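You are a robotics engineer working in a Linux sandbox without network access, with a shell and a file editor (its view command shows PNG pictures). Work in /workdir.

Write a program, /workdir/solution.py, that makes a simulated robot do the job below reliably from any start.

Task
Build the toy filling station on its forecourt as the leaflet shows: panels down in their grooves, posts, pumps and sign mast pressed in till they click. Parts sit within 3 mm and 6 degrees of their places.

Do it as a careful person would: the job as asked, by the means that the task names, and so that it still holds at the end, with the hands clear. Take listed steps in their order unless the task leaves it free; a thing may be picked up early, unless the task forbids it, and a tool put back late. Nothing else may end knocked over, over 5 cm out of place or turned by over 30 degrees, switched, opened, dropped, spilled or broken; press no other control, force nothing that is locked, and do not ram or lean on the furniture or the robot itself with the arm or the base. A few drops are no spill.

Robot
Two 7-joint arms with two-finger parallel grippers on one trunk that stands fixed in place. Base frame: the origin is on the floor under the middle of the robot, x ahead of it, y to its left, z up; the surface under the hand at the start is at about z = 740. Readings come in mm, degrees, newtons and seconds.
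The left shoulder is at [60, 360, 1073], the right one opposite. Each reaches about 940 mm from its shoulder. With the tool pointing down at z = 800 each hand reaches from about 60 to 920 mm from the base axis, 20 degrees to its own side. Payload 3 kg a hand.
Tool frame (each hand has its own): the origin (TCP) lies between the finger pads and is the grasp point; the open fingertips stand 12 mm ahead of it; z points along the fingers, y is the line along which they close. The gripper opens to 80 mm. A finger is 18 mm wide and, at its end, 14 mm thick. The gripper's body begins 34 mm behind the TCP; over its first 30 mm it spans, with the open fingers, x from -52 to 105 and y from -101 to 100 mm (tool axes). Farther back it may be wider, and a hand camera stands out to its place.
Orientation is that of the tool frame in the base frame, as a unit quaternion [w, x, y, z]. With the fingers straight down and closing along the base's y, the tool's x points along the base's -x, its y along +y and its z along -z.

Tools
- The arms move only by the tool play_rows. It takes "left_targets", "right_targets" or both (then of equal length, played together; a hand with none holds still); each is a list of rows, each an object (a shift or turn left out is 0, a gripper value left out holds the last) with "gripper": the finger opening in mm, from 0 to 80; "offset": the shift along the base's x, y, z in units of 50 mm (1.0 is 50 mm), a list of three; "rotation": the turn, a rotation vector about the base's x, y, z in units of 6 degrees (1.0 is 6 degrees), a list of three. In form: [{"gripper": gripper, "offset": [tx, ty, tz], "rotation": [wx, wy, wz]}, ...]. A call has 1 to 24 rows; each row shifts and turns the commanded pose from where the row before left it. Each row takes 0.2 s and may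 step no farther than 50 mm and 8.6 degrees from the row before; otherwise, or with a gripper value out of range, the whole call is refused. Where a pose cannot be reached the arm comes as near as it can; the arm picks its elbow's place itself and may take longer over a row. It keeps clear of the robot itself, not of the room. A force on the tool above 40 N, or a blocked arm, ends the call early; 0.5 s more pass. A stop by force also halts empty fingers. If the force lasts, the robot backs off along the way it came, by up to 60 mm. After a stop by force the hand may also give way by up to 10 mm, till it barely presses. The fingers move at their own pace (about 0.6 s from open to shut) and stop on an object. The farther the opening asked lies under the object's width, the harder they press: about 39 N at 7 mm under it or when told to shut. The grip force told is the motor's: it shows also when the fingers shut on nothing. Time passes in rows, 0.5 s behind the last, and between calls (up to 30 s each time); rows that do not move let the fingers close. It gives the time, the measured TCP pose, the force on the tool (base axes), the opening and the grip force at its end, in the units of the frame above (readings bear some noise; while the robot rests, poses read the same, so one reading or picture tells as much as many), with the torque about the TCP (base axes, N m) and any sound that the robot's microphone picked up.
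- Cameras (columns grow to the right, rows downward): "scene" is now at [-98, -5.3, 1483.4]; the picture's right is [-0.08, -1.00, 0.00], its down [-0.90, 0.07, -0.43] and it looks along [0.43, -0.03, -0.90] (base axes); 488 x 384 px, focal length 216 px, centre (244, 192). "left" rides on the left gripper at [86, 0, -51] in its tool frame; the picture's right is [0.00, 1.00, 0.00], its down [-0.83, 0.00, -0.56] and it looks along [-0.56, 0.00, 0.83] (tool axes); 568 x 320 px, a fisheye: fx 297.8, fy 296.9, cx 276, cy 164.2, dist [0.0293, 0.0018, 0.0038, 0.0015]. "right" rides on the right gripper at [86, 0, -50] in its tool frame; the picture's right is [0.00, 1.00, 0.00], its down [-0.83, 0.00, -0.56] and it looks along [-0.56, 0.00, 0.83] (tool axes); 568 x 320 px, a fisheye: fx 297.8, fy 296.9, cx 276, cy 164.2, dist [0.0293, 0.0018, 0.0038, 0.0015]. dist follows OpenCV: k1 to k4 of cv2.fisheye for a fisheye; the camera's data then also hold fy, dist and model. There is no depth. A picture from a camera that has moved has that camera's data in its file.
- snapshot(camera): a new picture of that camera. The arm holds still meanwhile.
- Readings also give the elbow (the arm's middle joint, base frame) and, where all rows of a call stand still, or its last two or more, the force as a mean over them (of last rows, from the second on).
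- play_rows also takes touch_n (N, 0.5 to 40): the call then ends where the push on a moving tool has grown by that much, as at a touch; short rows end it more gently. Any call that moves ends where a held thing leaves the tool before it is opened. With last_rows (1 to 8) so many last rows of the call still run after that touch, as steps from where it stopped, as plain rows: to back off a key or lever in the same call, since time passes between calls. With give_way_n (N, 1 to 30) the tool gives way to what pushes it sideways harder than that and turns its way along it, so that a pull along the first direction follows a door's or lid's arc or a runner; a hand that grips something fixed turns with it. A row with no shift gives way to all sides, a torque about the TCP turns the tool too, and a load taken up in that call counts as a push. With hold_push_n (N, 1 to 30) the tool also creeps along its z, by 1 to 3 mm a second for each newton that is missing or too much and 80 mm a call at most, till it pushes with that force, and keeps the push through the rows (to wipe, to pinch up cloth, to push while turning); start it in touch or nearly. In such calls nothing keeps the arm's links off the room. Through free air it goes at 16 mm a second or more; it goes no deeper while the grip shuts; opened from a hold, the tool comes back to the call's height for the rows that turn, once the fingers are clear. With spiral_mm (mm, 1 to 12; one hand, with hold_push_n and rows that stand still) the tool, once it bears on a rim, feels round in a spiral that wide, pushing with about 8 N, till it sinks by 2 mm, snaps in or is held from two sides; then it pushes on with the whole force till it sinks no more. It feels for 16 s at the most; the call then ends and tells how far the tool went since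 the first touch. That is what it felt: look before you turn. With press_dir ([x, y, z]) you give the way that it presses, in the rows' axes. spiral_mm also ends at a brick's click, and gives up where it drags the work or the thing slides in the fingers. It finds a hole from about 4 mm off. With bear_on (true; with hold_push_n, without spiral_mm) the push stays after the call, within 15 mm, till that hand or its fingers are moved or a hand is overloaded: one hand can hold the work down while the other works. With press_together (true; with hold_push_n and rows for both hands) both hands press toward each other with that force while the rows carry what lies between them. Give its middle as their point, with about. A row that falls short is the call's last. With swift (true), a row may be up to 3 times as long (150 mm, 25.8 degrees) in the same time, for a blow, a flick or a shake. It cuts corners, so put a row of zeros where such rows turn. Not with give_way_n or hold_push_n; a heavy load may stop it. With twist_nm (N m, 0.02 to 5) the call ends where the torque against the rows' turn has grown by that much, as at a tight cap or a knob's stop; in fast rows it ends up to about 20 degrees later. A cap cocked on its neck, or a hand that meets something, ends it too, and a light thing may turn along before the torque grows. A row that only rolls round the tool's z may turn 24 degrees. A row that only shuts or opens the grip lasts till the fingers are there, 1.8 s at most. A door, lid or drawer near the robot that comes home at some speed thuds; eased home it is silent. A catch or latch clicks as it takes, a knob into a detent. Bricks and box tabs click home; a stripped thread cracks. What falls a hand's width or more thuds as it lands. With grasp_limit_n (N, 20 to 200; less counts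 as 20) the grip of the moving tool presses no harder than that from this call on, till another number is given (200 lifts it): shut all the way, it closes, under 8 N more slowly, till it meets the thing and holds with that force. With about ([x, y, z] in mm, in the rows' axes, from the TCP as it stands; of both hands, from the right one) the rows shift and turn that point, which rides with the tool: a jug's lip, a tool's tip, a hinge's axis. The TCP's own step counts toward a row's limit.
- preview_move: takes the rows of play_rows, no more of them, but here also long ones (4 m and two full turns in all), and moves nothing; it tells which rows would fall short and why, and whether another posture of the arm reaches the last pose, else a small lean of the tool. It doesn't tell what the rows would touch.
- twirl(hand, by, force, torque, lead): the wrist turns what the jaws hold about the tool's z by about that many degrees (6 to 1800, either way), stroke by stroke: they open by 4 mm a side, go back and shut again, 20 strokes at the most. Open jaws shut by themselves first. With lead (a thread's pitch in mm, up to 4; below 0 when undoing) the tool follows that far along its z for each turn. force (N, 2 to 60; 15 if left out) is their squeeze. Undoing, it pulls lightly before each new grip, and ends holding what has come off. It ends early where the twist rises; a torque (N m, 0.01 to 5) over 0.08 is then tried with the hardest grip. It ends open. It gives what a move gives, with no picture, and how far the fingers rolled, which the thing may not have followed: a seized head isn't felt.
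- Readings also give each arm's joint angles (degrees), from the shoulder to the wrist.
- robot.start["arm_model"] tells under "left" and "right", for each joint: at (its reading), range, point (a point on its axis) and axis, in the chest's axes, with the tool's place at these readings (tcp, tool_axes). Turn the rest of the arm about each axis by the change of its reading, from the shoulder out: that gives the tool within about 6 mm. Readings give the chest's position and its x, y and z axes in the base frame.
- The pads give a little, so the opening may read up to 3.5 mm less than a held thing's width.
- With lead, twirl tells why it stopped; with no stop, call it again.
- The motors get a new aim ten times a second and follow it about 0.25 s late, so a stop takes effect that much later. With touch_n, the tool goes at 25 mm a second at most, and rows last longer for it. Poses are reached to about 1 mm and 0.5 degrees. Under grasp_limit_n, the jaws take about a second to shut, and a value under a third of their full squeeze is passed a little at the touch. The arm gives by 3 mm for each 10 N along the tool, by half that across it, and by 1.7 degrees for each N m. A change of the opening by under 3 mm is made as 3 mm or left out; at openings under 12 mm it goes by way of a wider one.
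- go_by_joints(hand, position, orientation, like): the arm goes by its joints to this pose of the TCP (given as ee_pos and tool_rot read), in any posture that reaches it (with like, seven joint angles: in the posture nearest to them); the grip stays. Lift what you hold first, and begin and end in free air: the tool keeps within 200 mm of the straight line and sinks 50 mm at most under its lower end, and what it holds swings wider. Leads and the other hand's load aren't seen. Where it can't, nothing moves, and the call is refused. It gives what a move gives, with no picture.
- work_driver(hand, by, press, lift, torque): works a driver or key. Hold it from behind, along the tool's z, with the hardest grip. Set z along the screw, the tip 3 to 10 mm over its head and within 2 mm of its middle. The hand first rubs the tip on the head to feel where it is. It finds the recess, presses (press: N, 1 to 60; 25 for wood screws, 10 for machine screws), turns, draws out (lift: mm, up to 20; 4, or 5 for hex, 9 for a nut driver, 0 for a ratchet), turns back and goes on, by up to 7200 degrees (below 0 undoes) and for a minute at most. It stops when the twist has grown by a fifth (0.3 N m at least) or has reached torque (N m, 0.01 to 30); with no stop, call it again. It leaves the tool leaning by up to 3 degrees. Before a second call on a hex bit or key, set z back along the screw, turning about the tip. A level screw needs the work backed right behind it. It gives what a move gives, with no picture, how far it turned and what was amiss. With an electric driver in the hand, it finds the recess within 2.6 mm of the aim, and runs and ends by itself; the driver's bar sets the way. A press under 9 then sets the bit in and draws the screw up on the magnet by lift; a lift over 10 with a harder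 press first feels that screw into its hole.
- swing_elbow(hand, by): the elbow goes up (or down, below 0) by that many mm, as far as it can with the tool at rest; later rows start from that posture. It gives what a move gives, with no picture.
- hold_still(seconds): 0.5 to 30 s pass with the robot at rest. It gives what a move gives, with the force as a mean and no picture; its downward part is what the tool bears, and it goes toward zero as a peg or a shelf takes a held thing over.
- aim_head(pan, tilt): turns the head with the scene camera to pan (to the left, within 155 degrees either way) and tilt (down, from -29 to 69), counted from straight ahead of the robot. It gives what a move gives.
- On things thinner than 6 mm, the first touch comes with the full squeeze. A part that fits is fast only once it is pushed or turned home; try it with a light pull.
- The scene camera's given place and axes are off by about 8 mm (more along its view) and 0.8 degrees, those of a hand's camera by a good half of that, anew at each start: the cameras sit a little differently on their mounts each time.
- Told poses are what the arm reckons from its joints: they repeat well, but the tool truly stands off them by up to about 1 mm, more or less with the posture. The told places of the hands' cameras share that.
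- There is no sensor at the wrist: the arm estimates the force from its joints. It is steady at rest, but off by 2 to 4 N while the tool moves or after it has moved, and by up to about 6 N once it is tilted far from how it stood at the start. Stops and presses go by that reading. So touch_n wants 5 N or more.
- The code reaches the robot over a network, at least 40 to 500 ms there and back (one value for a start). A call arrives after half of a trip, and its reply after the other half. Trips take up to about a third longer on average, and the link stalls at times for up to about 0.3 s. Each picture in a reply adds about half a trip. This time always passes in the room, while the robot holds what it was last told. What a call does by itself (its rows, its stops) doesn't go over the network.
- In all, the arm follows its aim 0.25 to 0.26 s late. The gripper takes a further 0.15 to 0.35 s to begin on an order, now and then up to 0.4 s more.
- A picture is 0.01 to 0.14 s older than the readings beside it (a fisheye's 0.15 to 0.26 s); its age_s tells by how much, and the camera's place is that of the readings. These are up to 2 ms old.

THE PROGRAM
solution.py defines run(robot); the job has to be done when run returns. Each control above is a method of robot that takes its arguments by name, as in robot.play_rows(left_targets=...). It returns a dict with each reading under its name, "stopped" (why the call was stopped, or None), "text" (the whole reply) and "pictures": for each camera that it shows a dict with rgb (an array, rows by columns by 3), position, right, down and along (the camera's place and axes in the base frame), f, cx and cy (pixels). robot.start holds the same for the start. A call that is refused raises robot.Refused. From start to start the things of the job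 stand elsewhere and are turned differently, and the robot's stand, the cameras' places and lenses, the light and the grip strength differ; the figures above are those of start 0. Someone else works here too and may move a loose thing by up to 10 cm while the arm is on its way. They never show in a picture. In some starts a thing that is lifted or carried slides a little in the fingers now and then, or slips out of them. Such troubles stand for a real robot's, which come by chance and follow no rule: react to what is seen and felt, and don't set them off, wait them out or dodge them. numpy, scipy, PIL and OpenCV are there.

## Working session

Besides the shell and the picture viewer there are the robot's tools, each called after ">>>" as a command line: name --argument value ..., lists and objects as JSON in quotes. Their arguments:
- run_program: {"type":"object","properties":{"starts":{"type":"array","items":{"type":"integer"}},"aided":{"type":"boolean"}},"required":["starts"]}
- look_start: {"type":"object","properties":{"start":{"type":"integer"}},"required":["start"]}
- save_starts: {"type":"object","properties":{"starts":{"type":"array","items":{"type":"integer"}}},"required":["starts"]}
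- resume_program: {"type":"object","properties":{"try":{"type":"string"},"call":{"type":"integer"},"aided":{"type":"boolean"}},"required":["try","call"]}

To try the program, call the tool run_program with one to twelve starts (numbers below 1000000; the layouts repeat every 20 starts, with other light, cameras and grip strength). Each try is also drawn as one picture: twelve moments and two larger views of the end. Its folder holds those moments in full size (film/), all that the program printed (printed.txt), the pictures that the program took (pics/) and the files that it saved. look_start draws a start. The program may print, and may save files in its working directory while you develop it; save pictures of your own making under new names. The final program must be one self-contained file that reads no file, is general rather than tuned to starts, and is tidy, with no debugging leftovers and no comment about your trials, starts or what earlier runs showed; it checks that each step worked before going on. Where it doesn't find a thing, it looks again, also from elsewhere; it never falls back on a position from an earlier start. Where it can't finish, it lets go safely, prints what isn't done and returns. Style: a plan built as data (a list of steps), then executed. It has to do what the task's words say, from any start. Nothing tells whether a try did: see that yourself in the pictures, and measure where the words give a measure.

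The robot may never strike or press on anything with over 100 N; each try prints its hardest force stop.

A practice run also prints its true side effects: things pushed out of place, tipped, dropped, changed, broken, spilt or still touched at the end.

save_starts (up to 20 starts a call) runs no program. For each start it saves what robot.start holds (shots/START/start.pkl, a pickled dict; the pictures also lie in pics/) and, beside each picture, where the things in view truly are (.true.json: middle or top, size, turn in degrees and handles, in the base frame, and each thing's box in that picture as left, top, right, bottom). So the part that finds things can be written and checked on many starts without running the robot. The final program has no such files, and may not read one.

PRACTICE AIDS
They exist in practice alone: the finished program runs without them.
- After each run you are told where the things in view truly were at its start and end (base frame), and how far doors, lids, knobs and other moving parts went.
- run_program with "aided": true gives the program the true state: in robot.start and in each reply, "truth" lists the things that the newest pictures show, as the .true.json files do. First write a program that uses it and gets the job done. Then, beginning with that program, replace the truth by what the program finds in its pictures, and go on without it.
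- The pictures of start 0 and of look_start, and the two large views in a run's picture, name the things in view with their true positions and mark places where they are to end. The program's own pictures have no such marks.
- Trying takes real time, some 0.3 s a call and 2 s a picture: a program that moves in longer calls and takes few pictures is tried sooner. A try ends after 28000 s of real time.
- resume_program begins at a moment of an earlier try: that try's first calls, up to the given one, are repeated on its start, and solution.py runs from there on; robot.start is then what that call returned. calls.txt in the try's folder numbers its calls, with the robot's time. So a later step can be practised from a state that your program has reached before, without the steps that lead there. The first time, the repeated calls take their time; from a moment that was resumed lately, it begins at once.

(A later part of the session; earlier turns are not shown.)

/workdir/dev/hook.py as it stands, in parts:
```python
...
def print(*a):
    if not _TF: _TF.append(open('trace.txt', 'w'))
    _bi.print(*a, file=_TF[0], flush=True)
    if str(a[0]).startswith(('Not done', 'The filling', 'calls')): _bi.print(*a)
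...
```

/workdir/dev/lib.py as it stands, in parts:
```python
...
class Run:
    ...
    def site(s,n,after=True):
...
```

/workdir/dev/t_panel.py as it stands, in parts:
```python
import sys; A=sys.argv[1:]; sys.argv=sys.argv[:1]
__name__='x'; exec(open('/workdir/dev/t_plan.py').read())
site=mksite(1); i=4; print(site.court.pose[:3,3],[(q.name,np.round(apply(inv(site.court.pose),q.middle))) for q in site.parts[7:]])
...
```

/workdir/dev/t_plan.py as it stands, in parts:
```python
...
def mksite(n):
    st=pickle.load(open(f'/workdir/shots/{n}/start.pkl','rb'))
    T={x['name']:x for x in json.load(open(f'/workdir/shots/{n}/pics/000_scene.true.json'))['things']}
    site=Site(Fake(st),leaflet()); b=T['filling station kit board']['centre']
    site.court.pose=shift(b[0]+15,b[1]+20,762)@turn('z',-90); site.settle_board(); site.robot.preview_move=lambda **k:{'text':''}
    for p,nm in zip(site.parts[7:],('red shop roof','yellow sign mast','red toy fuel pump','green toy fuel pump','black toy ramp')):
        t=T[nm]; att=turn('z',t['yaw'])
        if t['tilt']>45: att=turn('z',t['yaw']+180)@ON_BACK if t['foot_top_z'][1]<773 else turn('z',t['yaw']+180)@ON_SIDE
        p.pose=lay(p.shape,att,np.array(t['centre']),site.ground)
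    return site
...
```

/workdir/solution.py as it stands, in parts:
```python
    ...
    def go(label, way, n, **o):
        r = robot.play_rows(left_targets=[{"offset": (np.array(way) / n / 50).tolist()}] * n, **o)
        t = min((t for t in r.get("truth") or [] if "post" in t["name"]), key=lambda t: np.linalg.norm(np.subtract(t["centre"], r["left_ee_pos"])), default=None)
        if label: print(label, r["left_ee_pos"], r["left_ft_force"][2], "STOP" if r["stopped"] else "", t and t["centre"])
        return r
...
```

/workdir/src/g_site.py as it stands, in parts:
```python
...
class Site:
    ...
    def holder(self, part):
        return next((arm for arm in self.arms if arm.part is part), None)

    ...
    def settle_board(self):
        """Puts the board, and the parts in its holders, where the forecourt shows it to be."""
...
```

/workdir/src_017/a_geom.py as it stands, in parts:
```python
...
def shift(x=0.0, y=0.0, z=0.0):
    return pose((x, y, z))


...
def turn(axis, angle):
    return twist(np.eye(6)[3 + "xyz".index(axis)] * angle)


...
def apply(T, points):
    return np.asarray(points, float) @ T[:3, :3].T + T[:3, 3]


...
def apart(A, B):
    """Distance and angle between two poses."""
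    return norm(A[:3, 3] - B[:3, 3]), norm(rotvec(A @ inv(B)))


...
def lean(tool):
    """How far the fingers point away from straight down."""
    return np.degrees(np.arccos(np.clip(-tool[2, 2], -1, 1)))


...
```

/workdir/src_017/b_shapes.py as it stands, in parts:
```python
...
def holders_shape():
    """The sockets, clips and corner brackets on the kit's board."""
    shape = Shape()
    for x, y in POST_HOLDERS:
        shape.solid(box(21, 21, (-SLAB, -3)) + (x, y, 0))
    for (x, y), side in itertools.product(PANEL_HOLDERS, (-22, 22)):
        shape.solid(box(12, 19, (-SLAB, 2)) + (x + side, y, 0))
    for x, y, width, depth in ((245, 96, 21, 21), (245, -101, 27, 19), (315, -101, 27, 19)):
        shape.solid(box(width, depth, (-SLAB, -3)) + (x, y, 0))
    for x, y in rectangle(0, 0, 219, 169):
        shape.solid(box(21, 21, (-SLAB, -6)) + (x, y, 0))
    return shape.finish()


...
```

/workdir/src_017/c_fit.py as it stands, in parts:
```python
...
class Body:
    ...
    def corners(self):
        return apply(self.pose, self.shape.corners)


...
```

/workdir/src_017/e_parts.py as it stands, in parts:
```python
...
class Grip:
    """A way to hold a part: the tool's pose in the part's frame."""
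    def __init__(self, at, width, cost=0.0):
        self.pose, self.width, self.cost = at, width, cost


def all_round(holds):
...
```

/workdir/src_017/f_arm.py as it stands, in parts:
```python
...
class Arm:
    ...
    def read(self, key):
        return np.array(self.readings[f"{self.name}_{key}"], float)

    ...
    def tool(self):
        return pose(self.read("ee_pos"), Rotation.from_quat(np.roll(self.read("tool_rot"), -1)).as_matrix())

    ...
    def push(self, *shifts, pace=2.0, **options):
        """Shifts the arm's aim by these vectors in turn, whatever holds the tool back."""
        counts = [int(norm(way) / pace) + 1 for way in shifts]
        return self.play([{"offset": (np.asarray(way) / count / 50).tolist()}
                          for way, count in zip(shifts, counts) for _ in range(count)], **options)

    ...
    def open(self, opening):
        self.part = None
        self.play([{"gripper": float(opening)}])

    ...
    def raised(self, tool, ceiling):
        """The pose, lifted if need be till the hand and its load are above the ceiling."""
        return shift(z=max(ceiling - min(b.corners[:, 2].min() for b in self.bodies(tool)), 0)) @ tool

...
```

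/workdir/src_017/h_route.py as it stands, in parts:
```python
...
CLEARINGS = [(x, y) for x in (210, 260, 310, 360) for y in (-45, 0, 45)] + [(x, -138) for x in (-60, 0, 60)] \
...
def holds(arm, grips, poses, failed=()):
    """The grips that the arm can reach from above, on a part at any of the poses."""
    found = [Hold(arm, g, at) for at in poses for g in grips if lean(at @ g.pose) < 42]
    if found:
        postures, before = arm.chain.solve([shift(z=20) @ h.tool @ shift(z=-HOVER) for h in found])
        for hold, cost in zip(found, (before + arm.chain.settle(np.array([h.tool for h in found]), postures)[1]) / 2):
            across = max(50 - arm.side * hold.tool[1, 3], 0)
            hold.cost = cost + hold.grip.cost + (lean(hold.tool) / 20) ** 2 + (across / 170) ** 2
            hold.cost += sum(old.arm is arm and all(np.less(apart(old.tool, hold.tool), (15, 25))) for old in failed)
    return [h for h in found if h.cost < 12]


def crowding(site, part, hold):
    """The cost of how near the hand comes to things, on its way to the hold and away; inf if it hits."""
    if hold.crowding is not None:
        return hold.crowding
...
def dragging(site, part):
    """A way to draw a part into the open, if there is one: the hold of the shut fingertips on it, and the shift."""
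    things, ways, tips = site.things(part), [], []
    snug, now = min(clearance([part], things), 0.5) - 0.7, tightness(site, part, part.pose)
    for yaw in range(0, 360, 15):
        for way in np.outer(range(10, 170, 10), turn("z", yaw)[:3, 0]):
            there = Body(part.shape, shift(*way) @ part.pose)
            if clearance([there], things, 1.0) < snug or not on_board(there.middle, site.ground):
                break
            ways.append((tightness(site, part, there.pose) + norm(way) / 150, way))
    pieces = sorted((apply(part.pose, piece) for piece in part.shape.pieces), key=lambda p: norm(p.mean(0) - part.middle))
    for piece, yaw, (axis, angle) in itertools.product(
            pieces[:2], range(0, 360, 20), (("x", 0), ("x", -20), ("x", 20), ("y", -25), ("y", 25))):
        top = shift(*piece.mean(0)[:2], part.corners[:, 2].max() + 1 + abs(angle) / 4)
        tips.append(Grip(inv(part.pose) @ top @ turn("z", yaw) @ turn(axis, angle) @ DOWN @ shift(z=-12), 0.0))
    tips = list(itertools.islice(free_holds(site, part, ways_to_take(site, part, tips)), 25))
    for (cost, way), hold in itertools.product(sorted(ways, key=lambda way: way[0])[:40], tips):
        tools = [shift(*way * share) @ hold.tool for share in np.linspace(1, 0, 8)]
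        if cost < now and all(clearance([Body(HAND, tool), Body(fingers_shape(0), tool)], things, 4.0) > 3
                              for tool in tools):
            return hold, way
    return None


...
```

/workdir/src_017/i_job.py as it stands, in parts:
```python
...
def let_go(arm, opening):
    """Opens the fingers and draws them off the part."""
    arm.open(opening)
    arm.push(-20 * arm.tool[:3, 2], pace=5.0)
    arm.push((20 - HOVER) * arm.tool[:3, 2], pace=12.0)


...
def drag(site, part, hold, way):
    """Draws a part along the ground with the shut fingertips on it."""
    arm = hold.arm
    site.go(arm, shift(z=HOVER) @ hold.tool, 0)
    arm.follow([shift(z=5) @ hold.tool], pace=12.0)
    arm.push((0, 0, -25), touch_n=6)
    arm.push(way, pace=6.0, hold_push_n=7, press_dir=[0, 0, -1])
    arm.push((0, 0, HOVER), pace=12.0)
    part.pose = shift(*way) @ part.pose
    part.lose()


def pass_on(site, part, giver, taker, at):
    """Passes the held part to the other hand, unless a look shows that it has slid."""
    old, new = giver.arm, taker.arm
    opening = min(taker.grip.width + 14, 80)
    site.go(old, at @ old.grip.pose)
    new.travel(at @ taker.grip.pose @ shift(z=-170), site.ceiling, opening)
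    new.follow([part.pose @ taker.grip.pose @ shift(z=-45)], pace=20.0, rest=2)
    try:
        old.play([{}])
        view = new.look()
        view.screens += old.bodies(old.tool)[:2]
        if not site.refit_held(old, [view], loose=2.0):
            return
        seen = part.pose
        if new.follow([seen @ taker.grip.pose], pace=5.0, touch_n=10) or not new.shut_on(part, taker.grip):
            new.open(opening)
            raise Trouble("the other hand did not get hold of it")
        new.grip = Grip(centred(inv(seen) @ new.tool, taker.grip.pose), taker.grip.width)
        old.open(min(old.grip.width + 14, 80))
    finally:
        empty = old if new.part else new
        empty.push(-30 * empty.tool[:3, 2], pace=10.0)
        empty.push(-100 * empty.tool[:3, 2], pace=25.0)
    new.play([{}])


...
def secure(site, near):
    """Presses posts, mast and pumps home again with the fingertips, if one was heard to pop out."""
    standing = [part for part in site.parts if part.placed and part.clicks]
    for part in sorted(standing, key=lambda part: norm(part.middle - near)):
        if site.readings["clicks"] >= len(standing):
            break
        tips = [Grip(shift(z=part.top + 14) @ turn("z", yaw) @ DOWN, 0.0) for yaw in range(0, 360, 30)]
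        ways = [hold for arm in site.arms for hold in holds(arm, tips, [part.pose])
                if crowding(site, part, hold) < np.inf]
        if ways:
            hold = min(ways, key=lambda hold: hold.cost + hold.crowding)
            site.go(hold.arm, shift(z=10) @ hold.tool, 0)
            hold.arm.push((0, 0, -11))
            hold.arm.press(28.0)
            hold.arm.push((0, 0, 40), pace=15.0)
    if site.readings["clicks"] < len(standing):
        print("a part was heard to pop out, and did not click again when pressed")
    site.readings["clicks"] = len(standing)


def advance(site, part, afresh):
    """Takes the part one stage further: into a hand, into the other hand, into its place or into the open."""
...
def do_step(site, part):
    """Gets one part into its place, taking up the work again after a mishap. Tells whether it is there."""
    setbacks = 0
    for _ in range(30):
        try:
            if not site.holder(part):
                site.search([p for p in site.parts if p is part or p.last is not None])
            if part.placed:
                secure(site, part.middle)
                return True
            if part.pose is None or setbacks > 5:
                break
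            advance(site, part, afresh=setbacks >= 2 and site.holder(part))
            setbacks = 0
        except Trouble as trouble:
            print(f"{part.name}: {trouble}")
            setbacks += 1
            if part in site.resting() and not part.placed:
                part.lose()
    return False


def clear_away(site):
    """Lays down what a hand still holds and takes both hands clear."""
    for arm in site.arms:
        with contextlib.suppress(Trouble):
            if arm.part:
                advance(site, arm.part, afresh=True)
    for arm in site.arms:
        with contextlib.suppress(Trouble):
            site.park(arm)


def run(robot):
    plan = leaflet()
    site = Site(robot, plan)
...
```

View /tmp/m.png

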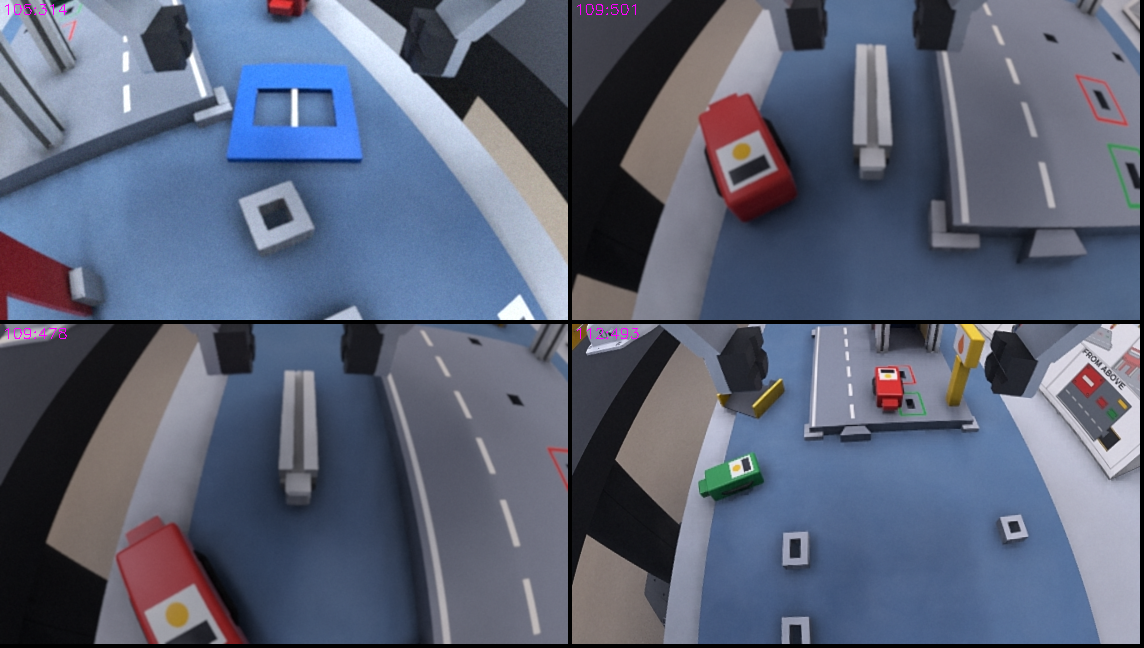

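```bash
cd /workdir && python - <<'EOF'
def sub(f,a,b):
    s=open(f).read(); assert s.count(a)==1,(f,a,s.count(a)); open(f,'w').write(s.replace(a,b))
sub('src/b_shapes.py',"((245, 96, 21, 21), (245, -101, 27, 19), (315, -101, 27, 19))","((245, 90, 22, 22), (245, -100, 28, 20), (315, -100, 28, 20))")
s=open('src/e_parts.py').read(); open('src/e_parts.py','w').write(s.replace("[10.5]","[11]"))
sub('src/i_job.py',"""    arm.push((0, 0, -25), touch_n=6)
    arm.push(way, pace=6.0, hold_push_n=7, press_dir=[0, 0, -1])
""","""    arm.push((0, 0, -25), pace=1.5, touch_n=5)
    arm.push((0, 0, -1.5), way, pace=1.6)
""")
sub('src/i_job.py',"""            if part.pose is None or setbacks > 5:
                break
            advance(site, part, afresh=setbacks >= 2 and site.holder(part))""","""            if part.pose is None or setbacks > 6:
                break
            advance(site, part, afresh=setbacks in (3, 5))""")
sub('src/h_route.py',"""    pieces = sorted((apply(part.pose, piece) for piece in part.shape.pieces), key=lambda p: norm(p.mean(0) - part.middle))
    for piece, yaw, (axis, angle) in itertools.product(
            pieces[:2], range(0, 360, 20), (("x", 0), ("x", -20), ("x", 20), ("y", -25), ("y", 25))):
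        top = shift(*piece.mean(0)[:2], part.corners[:, 2].max() + 1 + abs(angle) / 4)
        tips.append(Grip(inv(part.pose) @ top @ turn("z", yaw) @ turn(axis, angle) @ DOWN @ shift(z=-12), 0.0))
""","""    top, pieces = part.corners[:, 2].max(), [apply(part.pose, piece) for piece in part.shape.pieces]
    spots = sorted((p.mean(0) for p in pieces if p[:, 2].max() > top - 2.5), key=lambda p: norm(p - part.middle))
    for spot, yaw, (axis, angle) in itertools.product(
            spots[:2], range(0, 360, 20), (("x", 0), ("x", -20), ("x", 20), ("y", -25), ("y", 25))):
        tip = shift(*spot[:2], top + 1 + abs(angle) / 4) @ turn("z", yaw) @ turn(axis, angle) @ DOWN
        tips.append(Grip(inv(part.pose) @ tip @ shift(z=-12), 0.0))
""")
sub('src/h_route.py',"""            across = max(50 - arm.side * hold.tool[1, 3], 0)
            hold.cost = cost + hold.grip.cost + (lean(hold.tool) / 20) ** 2 + (across / 170) ** 2
            hold.cost += sum(old.arm is arm and all(np.less(apart(old.tool, hold.tool), (15, 25))) for old in failed)
    return [h for h in found if h.cost < 12]
""","""            across = max(50 - arm.side * hold.tool[1, 3], 0)
            intruding = max(arm.side * (arm.midline - hold.tool[1, 3]) - 240, 0)
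            hold.cost = cost + hold.grip.cost + (lean(hold.tool) / 20) ** 2 + (across / 170) ** 2 + (intruding / 15) ** 2
    found = [hold for hold in found if hold.cost < 12]
    for hold, old in itertools.product(found, failed):
        distance, angle = apart(old.tool, hold.tool)
        hold.cost += (distance < 15) * (1 + (old.arm is arm and angle < 25))
    return found
""")
EOF
grep -n "midline" src/*.py
```

```text
src/g_site.py:16:        self.ceiling, self.midline = 870.0, 0.0
src/g_site.py:33:        parked = shift(430, self.midline + 400 * arm.side, self.ceiling + 160) @ DOWN
src/g_site.py:93:        self.ceiling, self.midline = level[2, 3] + 115, level[1, 3]
src/g_site.py:94:        self.right.chain.elbow_room = (self.midline - ELBOW_ROOM, np.inf)
src/g_site.py:213:        side = (spot[1] - self.midline - 40) / 100
src/h_route.py:24:            intruding = max(arm.side * (arm.midline - hold.tool[1, 3]) - 240, 0)
```

```bash
cd /workdir && python - <<'EOF'
def sub(f,a,b):
    s=open(f).read(); assert s.count(a)==1,(f,a,s.count(a)); open(f,'w').write(s.replace(a,b))
sub('src/h_route.py',"""            intruding = max(arm.side * (arm.midline - hold.tool[1, 3]) - 240, 0)
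            hold.cost = cost + hold.grip.cost + (lean(hold.tool) / 20) ** 2 + (across / 170) ** 2 + (intruding / 15) ** 2
""","""            intruding = max(arm.side * (arm.forecourt - hold.tool)[1, 3] - 240, 0)
            hold.cost = cost + hold.grip.cost + norm((lean(hold.tool) / 20, across / 170, intruding / 15)) ** 2
""")
sub('src/i_job.py','''        print("a part was heard to pop out, and did not click again when pressed")''','''        print("a click is missing, though the parts within reach were pressed again")''')
sub('src/i_job.py','''    for arm in site.arms:
        with contextlib.suppress(Trouble):
            if arm.part:
                advance(site, arm.part, afresh=True)
    for arm in site.arms:
''','''    for arm in site.arms:
        with contextlib.suppress(Trouble):
            if arm.part:
                advance(site, arm.part, afresh=True)
        with contextlib.suppress(Trouble):
            if arm.part:
                site.go(arm, arm.raised(site.ground.pose @ shift(*CLEARINGS[0]) @ DOWN, site.ceiling))
                arm.push((0, 0, -150), pace=5.0, touch_n=7)
                let_go(arm, min(arm.grip.width + 14, 80))
    for arm in site.arms:
''')
sub('src/i_job.py','''    except Trouble as trouble:
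        print(trouble)
    clear_away(site)''','''    except (Trouble, robot.Refused) as trouble:
        print(trouble)
    clear_away(site)''')
sub('dev/t_plan.py',"site.settle_board(); site.robot","site.settle_board(); site.left.forecourt=site.right.forecourt=site.court.pose; site.robot")
EOF
(timeout 570 python dev/t_plan.py 8 0 1 2 3 4 5 6 7 8 9 > /tmp/p1.txt 2>&1 & timeout 570 python dev/t_plan.py 8 10 11 12 13 14 15 16 17 18 19 > /tmp/p2.txt 2>&1; wait); cat /tmp/p1.txt /tmp/p2.txt | grep -c -- '->'; cat /tmp/p1.txt /tmp/p2.txt | grep -E 'FAIL|DETOUR|NO VANT|Error' | cut -c1-190;  cat /tmp/p1.txt /tmp/p2.txt | grep -E 'start|c[4-9]\.[0-9]\+|c1[0-9]\.' | cut -c1-190 | grep -B1 -v start | grep -v '^--'
```

```text
81
   green pump DETOUR r w27.9 at[ 0. -8. 27.] lean0 yaw-9 c0.1+0.0 -> r w27.9 at[ 0. -8. 27.] lean0 yaw90 c0.8+0.0 [  65. -138.    4.]
start 4 [505. -10.]
 ramp    2s r w63.6 at[27.  0. 25.] lean0 yaw-83 c5.2+1.0 -> r w63.6 at[27.  0. 25.] lean0 yaw90 c1.2+0.0  | yaw-30 lean26 d318 ax0.8 c0.4
```

```bash
cd /workdir && grep -n "+ 14, 80" src/*.py && python - <<'EOF'
import re,glob
def sub(f,a,b):
    s=open(f).read(); assert s.count(a)==1,(f,a,s.count(a)); open(f,'w').write(s.replace(a,b))
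for f in glob.glob('src/*.py'):
    s=open(f).read(); s=re.sub(r"min\(([a-z.]*grip)\.width \+ 14, 80\)",r"\1.opening",s); open(f,'w').write(s)
sub('src/e_parts.py',"""        self.pose, self.width, self.cost = at, width, cost
""","""        self.pose, self.width, self.cost = at, width, cost
        self.opening = min(width + 14, 80)
""")
sub('src/i_job.py',"""    opening = taker.grip.opening
""","")
sub('src/i_job.py',"site.ceiling, opening)","site.ceiling, taker.grip.opening)")
sub('src/i_job.py',"            new.open(opening)\n","            new.open(taker.grip.opening)\n")
EOF
grep -n "grip.opening" src/*.py | cut -c1-150; sh dev/build.sh dev/drop.py; python -m pyflakes solution.py 2>/dev/null | head
```

```text
src/h_route.py:14:        self.crowding, self.opening = None, min(grip.width + 14, 80)
src/h_route.py:73:            moving = [Body(HAND, tool), Body(fingers_shape(round(min(two.grip.width + 14, 80))), tool)]
src/i_job.py:63:    opening = min(taker.grip.width + 14, 80)
src/i_job.py:78:        old.open(min(old.grip.width + 14, 80))
src/i_job.py:198:                let_go(arm, min(arm.grip.width + 14, 80))
src/h_route.py:14:        self.crowding, self.opening = None, grip.opening
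src/h_route.py:73:            moving = [Body(HAND, tool), Body(fingers_shape(round(two.grip.opening)), tool)]
src/i_job.py:64:    new.travel(at @ taker.grip.pose @ shift(z=-170), site.ceiling, taker.grip.opening)
src/i_job.py:74:            new.open(taker.grip.opening)
src/i_job.py:77:        old.open(old.grip.opening)
src/i_job.py:197:                let_go(arm, arm.grip.opening)
```

>>> run_program --starts '[104,110,113,114,116,117,118,119]' --aided true

```text
start 104: the program ran to its end; ended at 1099 s after 640 calls; force stops 0; side effects: none; picture: runs/021_start104/film.png
truly, at the start (base frame, mm): red door panel middle [500.0, 200.0, 782.0], turned -90.0 degrees; blue window panel middle [500.0, 300.0, 782.0], turned -90.0 degrees; yellow wall panel middle [585.0, 200.0, 782.0], turned -90.0 degrees; red shop roof middle [552.0, -426.0, 762.0], turned 14.0 degrees; black toy ramp middle [360.0, -260.0, 758.0], turned 97.0 degrees; grooved post middle [410.0, 175.0, 792.0], turned -90.0 degrees; grooved post middle [410.0, 230.0, 792.0], turned -90.0 degrees; grooved post middle [410.0, 285.0, 792.0], turned -90.0 degrees; grooved post middle [410.0, 340.0, 792.0], turned -90.0 degrees; red toy fuel pump middle [336.0, -138.0, 758.0], turned 95.0 degrees; green toy fuel pump middle [553.0, -205.0, 758.0], turned -86.0 degrees; yellow sign mast middle [454.0, -191.0, 755.0], turned -134.0 degrees; red t-shirt middle [783.0, 451.0, 772.0], its own corners (two of the hem, then the upper outer ends) [[704.0, 446.0, 741.0], [776.0, 456.0, 741.0], [832.0, 353.0, 741.0], [728.0, 528.0, 741.0]], the middle of its top edge [866.0, 429.0, 745.0], 20% lying open; filling station kit board middle [490.0, -30.0, 752.0], turned -90.0 degrees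; toy forecourt middle [505.0, -16.0, 755.0], turned -90.0 degrees; filling station leaflet middle [800.0, -83.0, 873.0], turned -83.0 degrees
truly, at the end (base frame, mm): red door panel middle [509.0, 55.0, 796.0], turned -90.0 degrees; blue window panel middle [545.0, 91.0, 796.0], turned 0.0 degrees; yellow wall panel middle [581.0, 55.0, 796.0], turned -90.0 degrees; red shop roof middle [545.0, 56.0, 846.0], turned 90.0 degrees; black toy ramp middle [463.0, -154.0, 758.0], turned -89.0 degrees; grooved post middle [581.0, 92.0, 796.0], turned -90.0 degrees; grooved post middle [581.0, 20.0, 796.0], turned -90.0 degrees; grooved post middle [509.0, 91.0, 796.0], turned -90.0 degrees; grooved post middle [509.0, 19.0, 796.0], turned -90.0 degrees; red toy fuel pump middle [527.0, -41.0, 784.0], turned 90.0 degrees; green toy fuel pump middle [527.0, -97.0, 784.0], turned -90.0 degrees; yellow sign mast middle [577.0, -96.0, 805.0], turned 90.0 degrees; blue plug middle [537.0, 662.0, 746.0], turned -90.0 degrees; blue lead middle [421.0, 685.0, 742.0]; blue plug middle [537.0, 708.0, 746.0], turned -90.0 degrees; red t-shirt middle [783.0, 451.0, 772.0], its own corners (two of the hem, then the upper outer ends) [[704.0, 446.0, 741.0], [776.0, 456.0, 741.0], [832.0, 353.0, 741.0], [728.0, 528.0, 741.0]], the middle of its top edge [866.0, 429.0, 745.0], 20% lying open
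The filling station is built.
calls 640 cpu 201 wall 1319

start 110: the program ran to its end; ended at 1511 s after 883 calls; force stops 0; side effects: none; picture: runs/021_start110/film.png
truly, at the start (base frame, mm): red door panel middle [600.0, 250.0, 782.0], turned -90.0 degrees; blue window panel middle [600.0, 350.0, 782.0], turned -90.0 degrees; yellow wall panel middle [685.0, 250.0, 782.0], turned -90.0 degrees; red shop roof middle [695.0, -398.0, 762.0], turned 155.0 degrees; black toy ramp middle [570.0, -204.0, 758.0], turned 24.0 degrees; grooved post middle [510.0, 225.0, 792.0], turned -90.0 degrees; grooved post middle [510.0, 280.0, 792.0], turned -90.0 degrees; grooved post middle [510.0, 335.0, 792.0], turned -90.0 degrees; grooved post middle [510.0, 390.0, 792.0], turned -90.0 degrees; red toy fuel pump middle [484.0, -135.0, 758.0], turned -96.0 degrees; green toy fuel pump middle [544.0, -135.0, 758.0], turned 131.0 degrees; yellow sign mast middle [717.0, -250.0, 755.0], turned -102.0 degrees; toy forecourt middle [605.0, 34.0, 755.0], turned -90.0 degrees; filling station kit board middle [590.0, 20.0, 752.0], turned -90.0 degrees; filling station leaflet middle [910.0, 47.0, 873.0], turned -85.0 degrees; red t-shirt middle [883.0, 502.0, 772.0], its own corners (two of the hem, then the upper outer ends) [[804.0, 497.0, 741.0], [876.0, 506.0, 741.0], [932.0, 403.0, 741.0], [828.0, 578.0, 741.0]], the middle of its top edge [966.0, 480.0, 745.0], 20% lying open
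truly, at the end (base frame, mm): red door panel middle [595.0, 250.0, 782.0], turned -90.0 degrees; blue window panel middle [607.0, 266.0, 783.0], turned -103.0 degrees; yellow wall panel middle [679.0, 106.0, 796.0], turned -90.0 degrees; red shop roof middle [643.0, 106.0, 846.0], turned 90.0 degrees; black toy ramp middle [561.0, -103.0, 758.0], turned -90.0 degrees; grooved post middle [679.0, 142.0, 796.0], turned -90.0 degrees; grooved post middle [679.0, 70.0, 796.0], turned -90.0 degrees; grooved post middle [607.0, 142.0, 796.0], turned -90.0 degrees; grooved post middle [607.0, 70.0, 796.0], turned -90.0 degrees; red toy fuel pump middle [625.0, 10.0, 784.0], turned 90.0 degrees; green toy fuel pump middle [625.0, -46.0, 784.0], turned -90.0 degrees; yellow sign mast middle [675.0, -46.0, 805.0], turned -90.0 degrees; blue lead middle [520.0, 735.0, 742.0]; blue plug middle [637.0, 712.0, 746.0], turned -90.0 degrees
Not done: blue window, red door
calls 883 cpu 193 wall 1782

start 113: the program ran to its end; ended at 2354 s after 1055 calls; force stops 4, the hardest at 40 N; side effects: none; picture: runs/021_start113/film.png
truly, at the start (base frame, mm): red door panel middle [450.0, 200.0, 782.0], turned -90.0 degrees; blue window panel middle [450.0, 300.0, 782.0], turned -90.0 degrees; yellow wall panel middle [535.0, 200.0, 782.0], turned -90.0 degrees; red shop roof middle [513.0, -456.0, 762.0], turned 75.0 degrees; black toy ramp middle [337.0, -193.0, 758.0], turned -77.0 degrees; grooved post middle [360.0, 175.0, 792.0], turned -90.0 degrees; grooved post middle [360.0, 230.0, 792.0], turned -90.0 degrees; grooved post middle [360.0, 285.0, 792.0], turned -90.0 degrees; grooved post middle [360.0, 340.0, 792.0], turned -90.0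 degrees; red toy fuel pump middle [313.0, -70.0, 758.0], turned 155.0 degrees; green toy fuel pump middle [477.0, -291.0, 758.0], turned -47.0 degrees; yellow sign mast middle [396.0, -275.0, 755.0], turned 110.0 degrees; toy forecourt middle [455.0, -16.0, 755.0], turned -90.0 degrees; filling station leaflet middle [768.0, 51.0, 873.0], turned -94.0 degrees; filling station kit board middle [440.0, -30.0, 752.0], turned -90.0 degrees; red t-shirt middle [733.0, 451.0, 772.0], its own corners (two of the hem, then the upper outer ends) [[654.0, 446.0, 741.0], [726.0, 456.0, 741.0], [782.0, 353.0, 741.0], [678.0, 528.0, 741.0]], the middle of its top edge [816.0, 429.0, 745.0], 20% lying open
truly, at the end (base frame, mm): red door panel middle [459.0, 56.0, 796.0], turned -90.0 degrees; blue window panel middle [495.0, 92.0, 796.0], turned 0.0 degrees; yellow wall panel middle [531.0, 56.0, 796.0], turned -90.0 degrees; red shop roof middle [496.0, 56.0, 846.0], turned 90.0 degrees; black toy ramp middle [413.0, -153.0, 758.0], turned -90.0 degrees; grooved post middle [531.0, 92.0, 796.0], turned -179.0 degrees; grooved post middle [531.0, 20.0, 796.0], turned 0.0 degrees; grooved post middle [459.0, 92.0, 796.0], turned -90.0 degrees; grooved post middle [459.0, 20.0, 796.0], turned 90.0 degrees; red toy fuel pump middle [477.0, -40.0, 784.0], turned -91.0 degrees; green toy fuel pump middle [477.0, -96.0, 784.0], turned -90.0 degrees; yellow sign mast middle [527.0, -96.0, 805.0], turned -90.0 degrees; blue plug middle [487.0, 662.0, 746.0], turned -90.0 degrees; red t-shirt middle [733.0, 451.0, 772.0], its own corners (two of the hem, then the upper outer ends) [[654.0, 446.0, 741.0], [726.0, 456.0, 741.0], [782.0, 353.0, 741.0], [678.0, 528.0, 741.0]], the middle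 of its top edge [816.0, 429.0, 745.0], 20% lying open; blue lead middle [371.0, 685.0, 742.0]; blue plug middle [487.0, 708.0, 746.0], turned -90.0 degrees
The filling station is built.
calls 1055 cpu 397 wall 2653

start 114: the program ran to its end; ended at 2664 s after 1138 calls; force stops 1, the hardest at 40 N; side effects: none; picture: runs/021_start114/film.png
truly, at the start (base frame, mm): red door panel middle [550.0, 250.0, 782.0], turned -90.0 degrees; blue window panel middle [550.0, 350.0, 782.0], turned -90.0 degrees; yellow wall panel middle [635.0, 250.0, 782.0], turned -90.0 degrees; red shop roof middle [658.0, -372.0, 762.0], turned 125.0 degrees; black toy ramp middle [663.0, -155.0, 758.0], turned -7.0 degrees; grooved post middle [460.0, 225.0, 792.0], turned -90.0 degrees; grooved post middle [460.0, 280.0, 792.0], turned -90.0 degrees; grooved post middle [460.0, 335.0, 792.0], turned -90.0 degrees; grooved post middle [460.0, 390.0, 792.0], turned -90.0 degrees; red toy fuel pump middle [399.0, -106.0, 758.0], turned 100.0 degrees; green toy fuel pump middle [492.0, -164.0, 758.0], turned -151.0 degrees; yellow sign mast middle [575.0, -149.0, 755.0], turned -151.0 degrees; filling station kit board middle [540.0, 20.0, 752.0], turned -90.0 degrees; toy forecourt middle [555.0, 34.0, 755.0], turned -90.0 degrees; filling station leaflet middle [858.0, 53.0, 873.0], turned -98.0 degrees
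truly, at the end (base frame, mm): red door panel middle [560.0, 105.0, 797.0], turned -90.0 degrees; blue window panel middle [596.0, 141.0, 796.0], turned 0.0 degrees; yellow wall panel middle [632.0, 105.0, 796.0], turned -90.0 degrees; red shop roof middle [596.0, 106.0, 846.0], turned 90.0 degrees; black toy ramp middle [514.0, -103.0, 758.0], turned -90.0 degrees; grooved post middle [632.0, 142.0, 796.0], turned -89.0 degrees; grooved post middle [501.0, 284.0, 756.0], turned 51.0 degrees; grooved post middle [560.0, 142.0, 796.0], turned -90.0 degrees; grooved post middle [560.0, 70.0, 796.0], turned 0.0 degrees; red toy fuel pump middle [578.0, 10.0, 784.0], turned 90.0 degrees; green toy fuel pump middle [577.0, -46.0, 784.0], turned -90.0 degrees; yellow sign mast middle [627.0, -46.0, 805.0], turned -90.0 degrees; blue lead middle [471.0, 735.0, 742.0]
Not done: post 2
calls 1138 cpu 674 wall 3290

start 116: the program ran to its end; ended at 1055 s after 621 calls; force stops 0; side effects: none; picture: runs/021_start116/film.png
truly, at the start (base frame, mm): red door panel middle [600.0, 200.0, 782.0], turned -90.0 degrees; blue window panel middle [600.0, 300.0, 782.0], turned -90.0 degrees; yellow wall panel middle [685.0, 200.0, 782.0], turned -90.0 degrees; red shop roof middle [617.0, -416.0, 762.0], turned -165.0 degrees; black toy ramp middle [426.0, -37.0, 758.0], turned 169.0 degrees; grooved post middle [510.0, 175.0, 792.0], turned -90.0 degrees; grooved post middle [510.0, 230.0, 792.0], turned -90.0 degrees; grooved post middle [510.0, 285.0, 792.0], turned -90.0 degrees; grooved post middle [510.0, 340.0, 792.0], turned -90.0 degrees; red toy fuel pump middle [502.0, -184.0, 758.0], turned 124.0 degrees; green toy fuel pump middle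 [639.0, -204.0, 758.0], turned 136.0 degrees; yellow sign mast middle [593.0, -329.0, 755.0], turned 128.0 degrees; filling station kit board middle [590.0, -30.0, 752.0], turned -90.0 degrees; toy forecourt middle [605.0, -16.0, 755.0], turned -90.0 degrees; filling station leaflet middle [918.0, -8.0, 873.0], turned -100.0 degrees
truly, at the end (base frame, mm): red door panel middle [610.0, 55.0, 797.0], turned -90.0 degrees; blue window panel middle [645.0, 92.0, 796.0], turned 0.0 degrees; yellow wall panel middle [682.0, 55.0, 796.0], turned -90.0 degrees; red shop roof middle [646.0, 55.0, 846.0], turned -90.0 degrees; black toy ramp middle [564.0, -154.0, 758.0], turned -89.0 degrees; grooved post middle [681.0, 92.0, 796.0], turned -90.0 degrees; grooved post middle [681.0, 20.0, 796.0], turned -90.0 degrees; grooved post middle [609.0, 92.0, 796.0], turned -90.0 degrees; grooved post middle [609.0, 20.0, 796.0], turned -90.0 degrees; red toy fuel pump middle [627.0, -40.0, 784.0], turned -90.0 degrees; green toy fuel pump middle [627.0, -96.0, 784.0], turned -90.0 degrees; yellow sign mast middle [677.0, -96.0, 805.0], turned 90.0 degrees; blue lead middle [521.0, 685.0, 742.0]
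The filling station is built.
calls 621 cpu 133 wall 1235

start 117: the program ran to its end; ended at 1126 s after 623 calls; force stops 0; side effects: none; picture: runs/021_start117/film.png
truly, at the start (base frame, mm): red door panel middle [450.0, 300.0, 782.0], turned -90.0 degrees; blue window panel middle [450.0, 400.0, 782.0], turned -90.0 degrees; yellow wall panel middle [535.0, 300.0, 782.0], turned -90.0 degrees; red shop roof middle [468.0, -299.0, 762.0], turned 99.0 degrees; black toy ramp middle [278.0, 94.0, 758.0], turned -26.0 degrees; grooved post middle [360.0, 275.0, 792.0], turned -90.0 degrees; grooved post middle [360.0, 330.0, 792.0], turned -90.0 degrees; grooved post middle [360.0, 385.0, 792.0], turned -90.0 degrees; grooved post middle [360.0, 440.0, 792.0], turned -90.0 degrees; red toy fuel pump middle [292.0, 0.0, 758.0], turned 119.0 degrees; green toy fuel pump middle [537.0, -111.0, 758.0], turned 143.0 degrees; yellow sign mast middle [475.0, -59.0, 755.0], turned 71.0 degrees; filling station leaflet middle [765.0, 112.0, 873.0], turned -100.0 degrees; red t-shirt middle [733.0, 552.0, 772.0], its own corners (two of the hem, then the upper outer ends) [[654.0, 547.0, 741.0], [726.0, 556.0, 741.0], [782.0, 453.0, 741.0], [678.0, 628.0, 741.0]], the middle of its top edge [816.0, 530.0, 745.0], 20% lying open; toy forecourt middle [455.0, 84.0, 755.0], turned -90.0 degrees; filling station kit board middle [440.0, 70.0, 752.0], turned -90.0 degrees
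truly, at the end (base frame, mm): red door panel middle [460.0, 155.0, 796.0], turned -90.0 degrees; blue window panel middle [496.0, 192.0, 796.0], turned -180.0 degrees; yellow wall panel middle [532.0, 155.0, 796.0], turned -90.0 degrees; red shop roof middle [495.0, 155.0, 846.0], turned 90.0 degrees; black toy ramp middle [414.0, -53.0, 758.0], turned -90.0 degrees; grooved post middle [531.0, 192.0, 796.0], turned -90.0 degrees; grooved post middle [531.0, 120.0, 796.0], turned -90.0 degrees; grooved post middle [459.0, 192.0, 796.0], turned -90.0 degrees; grooved post middle [460.0, 120.0, 795.0], turned -90.0 degrees; red toy fuel pump middle [477.0, 60.0, 784.0], turned 90.0 degrees; green toy fuel pump middle [477.0, 4.0, 784.0], turned -90.0 degrees; yellow sign mast middle [527.0, 4.0, 805.0], turned 90.0 degrees; blue plug middle [487.0, 762.0, 746.0], turned -90.0 degrees; red t-shirt middle [733.0, 552.0, 772.0], its own corners (two of the hem, then the upper outer ends) [[654.0, 547.0, 741.0], [726.0, 556.0, 741.0], [782.0, 453.0, 741.0], [678.0, 628.0, 741.0]], the middle of its top edge [816.0, 530.0, 745.0], 20% lying open; blue lead middle [370.0, 785.0, 742.0]; blue plug middle [487.0, 808.0, 746.0], turned -90.0 degrees
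The filling station is built.
calls 623 cpu 173 wall 1354

start 118: the program ran to its end; ended at 1290 s after 718 calls; force stops 0; side effects: fs green pump on the floor; picture: runs/021_start118/film.png
truly, at the start (base frame, mm): red door panel middle [450.0, 300.0, 782.0], turned -90.0 degrees; blue window panel middle [450.0, 400.0, 782.0], turned -90.0 degrees; yellow wall panel middle [535.0, 300.0, 782.0], turned -90.0 degrees; red shop roof middle [460.0, -331.0, 762.0], turned 120.0 degrees; black toy ramp middle [431.0, -88.0, 758.0], turned 71.0 degrees; grooved post middle [360.0, 275.0, 792.0], turned -90.0 degrees; grooved post middle [360.0, 330.0, 792.0], turned -90.0 degrees; grooved post middle [360.0, 385.0, 792.0], turned -90.0 degrees; grooved post middle [360.0, 440.0, 792.0], turned -90.0 degrees; red toy fuel pump middle [352.0, -120.0, 758.0], turned -105.0 degrees; green toy fuel pump middle [284.0, -175.0, 758.0], turned 38.0 degrees; yellow sign mast middle [566.0, -191.0, 755.0], turned -94.0 degrees; toy forecourt middle [455.0, 84.0, 755.0], turned -90.0 degrees; filling station kit board middle [440.0, 70.0, 752.0], turned -90.0 degrees; filling station leaflet middle [770.0, 65.0, 873.0], turned -100.0 degrees
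truly, at the end (base frame, mm): red door panel middle [459.0, 155.0, 797.0], turned -90.0 degrees; blue window panel middle [495.0, 191.0, 796.0], turned 180.0 degrees; yellow wall panel middle [531.0, 155.0, 796.0], turned -90.0 degrees; red shop roof middle [495.0, 156.0, 846.0], turned 90.0 degrees; black toy ramp middle [413.0, -54.0, 758.0], turned -90.0 degrees; grooved post middle [531.0, 191.0, 796.0], turned -90.0 degrees; grooved post middle [531.0, 119.0, 796.0], turned -90.0 degrees; grooved post middle [459.0, 192.0, 796.0], turned -180.0 degrees; grooved post middle [459.0, 120.0, 796.0], turned 90.0 degrees; red toy fuel pump middle [477.0, 60.0, 784.0], turned 90.0 degrees; yellow sign mast middle [527.0, 3.0, 805.0], turned 90.0 degrees; blue plug middle [487.0, 762.0, 746.0], turned -90.0 degrees; red t-shirt middle [733.0, 551.0, 772.0], its own corners (two of the hem, then the upper outer ends) [[654.0, 546.0, 741.0], [726.0, 556.0, 741.0], [782.0, 453.0, 741.0], [678.0, 628.0, 741.0]], the middle of its top edge [816.0, 529.0, 745.0], 20% lying open; blue lead middle [371.0, 785.0, 742.0]; blue plug middle [487.0, 808.0, 746.0], turned -90.0 degrees
Not done: green pump
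calls 718 cpu 220 wall 1551

start 119: the program ran to its end; ended at 1213 s after 592 calls; force stops 0; side effects: none; picture: runs/021_start119/film.png
truly, at the start (base frame, mm): red door panel middle [550.0, 250.0, 782.0], turned -90.0 degrees; blue window panel middle [550.0, 350.0, 782.0], turned -90.0 degrees; yellow wall panel middle [635.0, 250.0, 782.0], turned -90.0 degrees; red shop roof middle [550.0, -387.0, 762.0], turned -148.0 degrees; black toy ramp middle [380.0, -102.0, 758.0], turned -27.0 degrees; grooved post middle [460.0, 225.0, 792.0], turned -90.0 degrees; grooved post middle [460.0, 280.0, 792.0], turned -90.0 degrees; grooved post middle [460.0, 335.0, 792.0], turned -90.0 degrees; grooved post middle [460.0, 390.0, 792.0], turned -90.0 degrees; red toy fuel pump middle [420.0, -187.0, 758.0], turned 133.0 degrees; green toy fuel pump middle [508.0, -117.0, 758.0], turned -80.0 degrees; yellow sign mast middle [374.0, -269.0, 755.0], turned 136.0 degrees; filling station leaflet middle [833.0, -28.0, 873.0], turned -92.0 degrees; filling station kit board middle [540.0, 20.0, 752.0], turned -90.0 degrees; toy forecourt middle [555.0, 34.0, 755.0], turned -90.0 degrees
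truly, at the end (base frame, mm): red door panel middle [559.0, 106.0, 796.0], turned -90.0 degrees; blue window panel middle [595.0, 143.0, 796.0], turned 0.0 degrees; yellow wall panel middle [632.0, 107.0, 796.0], turned -90.0 degrees; red shop roof middle [596.0, 106.0, 846.0], turned -90.0 degrees; black toy ramp middle [514.0, -102.0, 758.0], turned -90.0 degrees; grooved post middle [632.0, 143.0, 796.0], turned -90.0 degrees; grooved post middle [632.0, 71.0, 796.0], turned -90.0 degrees; grooved post middle [560.0, 143.0, 796.0], turned -91.0 degrees; grooved post middle [560.0, 71.0, 796.0], turned -90.0 degrees; red toy fuel pump middle [578.0, 11.0, 784.0], turned -90.0 degrees; green toy fuel pump middle [578.0, -45.0, 784.0], turned -90.0 degrees; yellow sign mast middle [628.0, -45.0, 805.0], turned -91.0 degrees; blue lead middle [470.0, 735.0, 742.0]
The filling station is built.
calls 592 cpu 154 wall 1369
```

```bash
cd /workdir && ls && wc -l src/*.py && python dev/brief.py 021 2>&1 | cut -c1-200 | head -150
```

```text
dev
lay.py
pics
runs
shots
solution.py
src
src_015
src_017
start0
   73 src/a_geom.py
  212 src/b_shapes.py
  250 src/c_fit.py
  118 src/d_find.py
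  119 src/e_parts.py
  238 src/f_arm.py
  270 src/g_site.py
  206 src/h_route.py
  218 src/i_job.py
 1704 total
# 021_start104 The filling station is built. | calls 640 cpu 201 wall 1319
   survey: insp 0.85 e0 (looks 0, stops 0)
   post 4: DROP@165; it slipped out of the fingers; insp 0.73 e1 (looks 2, stops 0)
   roof: DROP@319; it slipped out of the fingers; insp 0.91 e1 (looks 1, stops 0)
   red pump: DROP@415; it slipped out of the fingers; insp 0.85 e1 (looks 2, stops 0)
   green pump: DROP@512 (looks 3, stops 0)
   ramp: DROP@569; it slipped out of the fingers; insp 0.56 e3; insp 0.72 e1 (looks 3, stops 0)
# 021_start110 Not done: blue window, red door | calls 883 cpu 193 wall 1782
   blue window: DROP@240; it slipped out of the fingers; insp 0.18 e26 x2; FAILED (looks 0, stops 0)
   red door: the fingers did not get hold of it x7; insp 0.80 e1 x7; detour@349 x2; FAILED (looks 0, stops 0)
   roof: it would not go into its place x2; pop@606 (looks 21, stops 0)
   sign mast:  (looks 3, stops 0)
   ramp: DROP@835 (looks 4, stops 0)
# 021_start113 The filling station is built. | calls 1055 cpu 397 wall 2653
   survey: insp 0.81 e1 x3 (looks 0, stops 0)
   post 1: DROP@73; it slipped out of the fingers; insp 0.72 e2 (looks 2, stops 0)
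   post 2: DROP@145; it slipped out of the fingers; insp 0.81 e1 x2; detour@154 (looks 2, stops 0)
   post 4: DROP@262; it slipped out of the fingers; insp 0.84 e2 (looks 2, stops 0)
   blue window: DROP@378; pop@381 (looks 3, stops 1)
   red pump: DROP@566; it slipped out of the fingers x2; insp 0.79 e1 x14; drag@575 x10; insp 0.38 e11 x12; detour@789; the fingers did not get hold of it (looks 4, stops 0)
   ramp: DROP@986; it slipped out of the fingers; insp 0.72 e2 x2; the fingers did not get hold of it (looks 2, stops 0)
# 021_start114 Not done: post 2 | calls 1138 cpu 674 wall 3290
   survey: insp 0.76 e2 (looks 0, stops 0)
   post 2: DROP@98; it slipped out of the fingers; insp 0.73 e0 x13; drag@107 x3; no way was found to move it x9; FAILED (looks 0, stops 0)
   post 4: DROP@240; it slipped out of the fingers; insp 0.45 e131 x11; insp 0.61 e130 x5; the fingers did not get hold of it x3; detour@358 x2; the other hand did not get hold of x8; no way was found
   blue window: insp 0.00 e419 x2; insp 0.88 e1 x3; detour@661 x2; DROP@669; it slipped out of the fingers (looks 2, stops 0)
   sign mast: DROP@851; it slipped out of the fingers; insp 0.07 e81 x2; insp 0.81 e1 x2; detour@871 (looks 3, stops 0)
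   green pump: DROP@1022; it slipped out of the fingers; insp 0.78 e1 (looks 3, stops 0)
# 021_start116 The filling station is built. | calls 621 cpu 133 wall 1235
   survey: insp 0.84 e1 x2 (looks 0, stops 0)
   blue window: DROP@244; it slipped out of the fingers; insp 0.85 e1 (looks 2, stops 0)
   red pump: DROP@439; it slipped out of the fingers; insp 0.78 e1 (looks 3, stops 0)
   ramp: it slipped out of the fingers; insp 0.67 e1 (looks 1, stops 0)
# 021_start117 The filling station is built. | calls 623 cpu 173 wall 1354
   survey: insp 0.79 e1 x2 (looks 0, stops 0)
   post 3: DROP@146; it slipped out of the fingers; insp 0.65 e1 (looks 1, stops 0)
   sign mast: DROP@358; it slipped out of the fingers; insp 0.69 e1 (looks 2, stops 0)
   green pump: it slipped out of the fingers; insp 0.83 e1 (looks 3, stops 0)
   ramp: DROP@564; it slipped out of the fingers; insp 0.73 e1 (looks 2, stops 0)
# 021_start118 Not done: green pump | calls 718 cpu 220 wall 1551
   post 2:  (looks 4, stops 0)
   post 4: DROP@205; it slipped out of the fingers; insp 0.73 e2 x2; detour@214 (looks 2, stops 0)
   red door: DROP@365; it slipped out of the fingers; insp 0.90 e1 (looks 1, stops 0)
   sign mast: DROP@452; it slipped out of the fingers; insp 0.61 e1 x2 (looks 3, stops 0)
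   green pump: it slipped out of the fingers; insp 0.00 e938 x4; FAILED (looks 0, stops 0)
   ramp: DROP@664; it slipped out of the fingers; insp 0.75 e3 (looks 1, stops 0)
# 021_start119 The filling station is built. | calls 592 cpu 154 wall 1369
   red door: DROP@292; it slipped out of the fingers; insp 0.81 e2 (looks 0, stops 0)
   red pump: DROP@414; it slipped out of the fingers; insp 0.83 e1 x2; detour@425 (looks 3, stops 0)
   green pump: DROP@536 (looks 2, stops 0)
```

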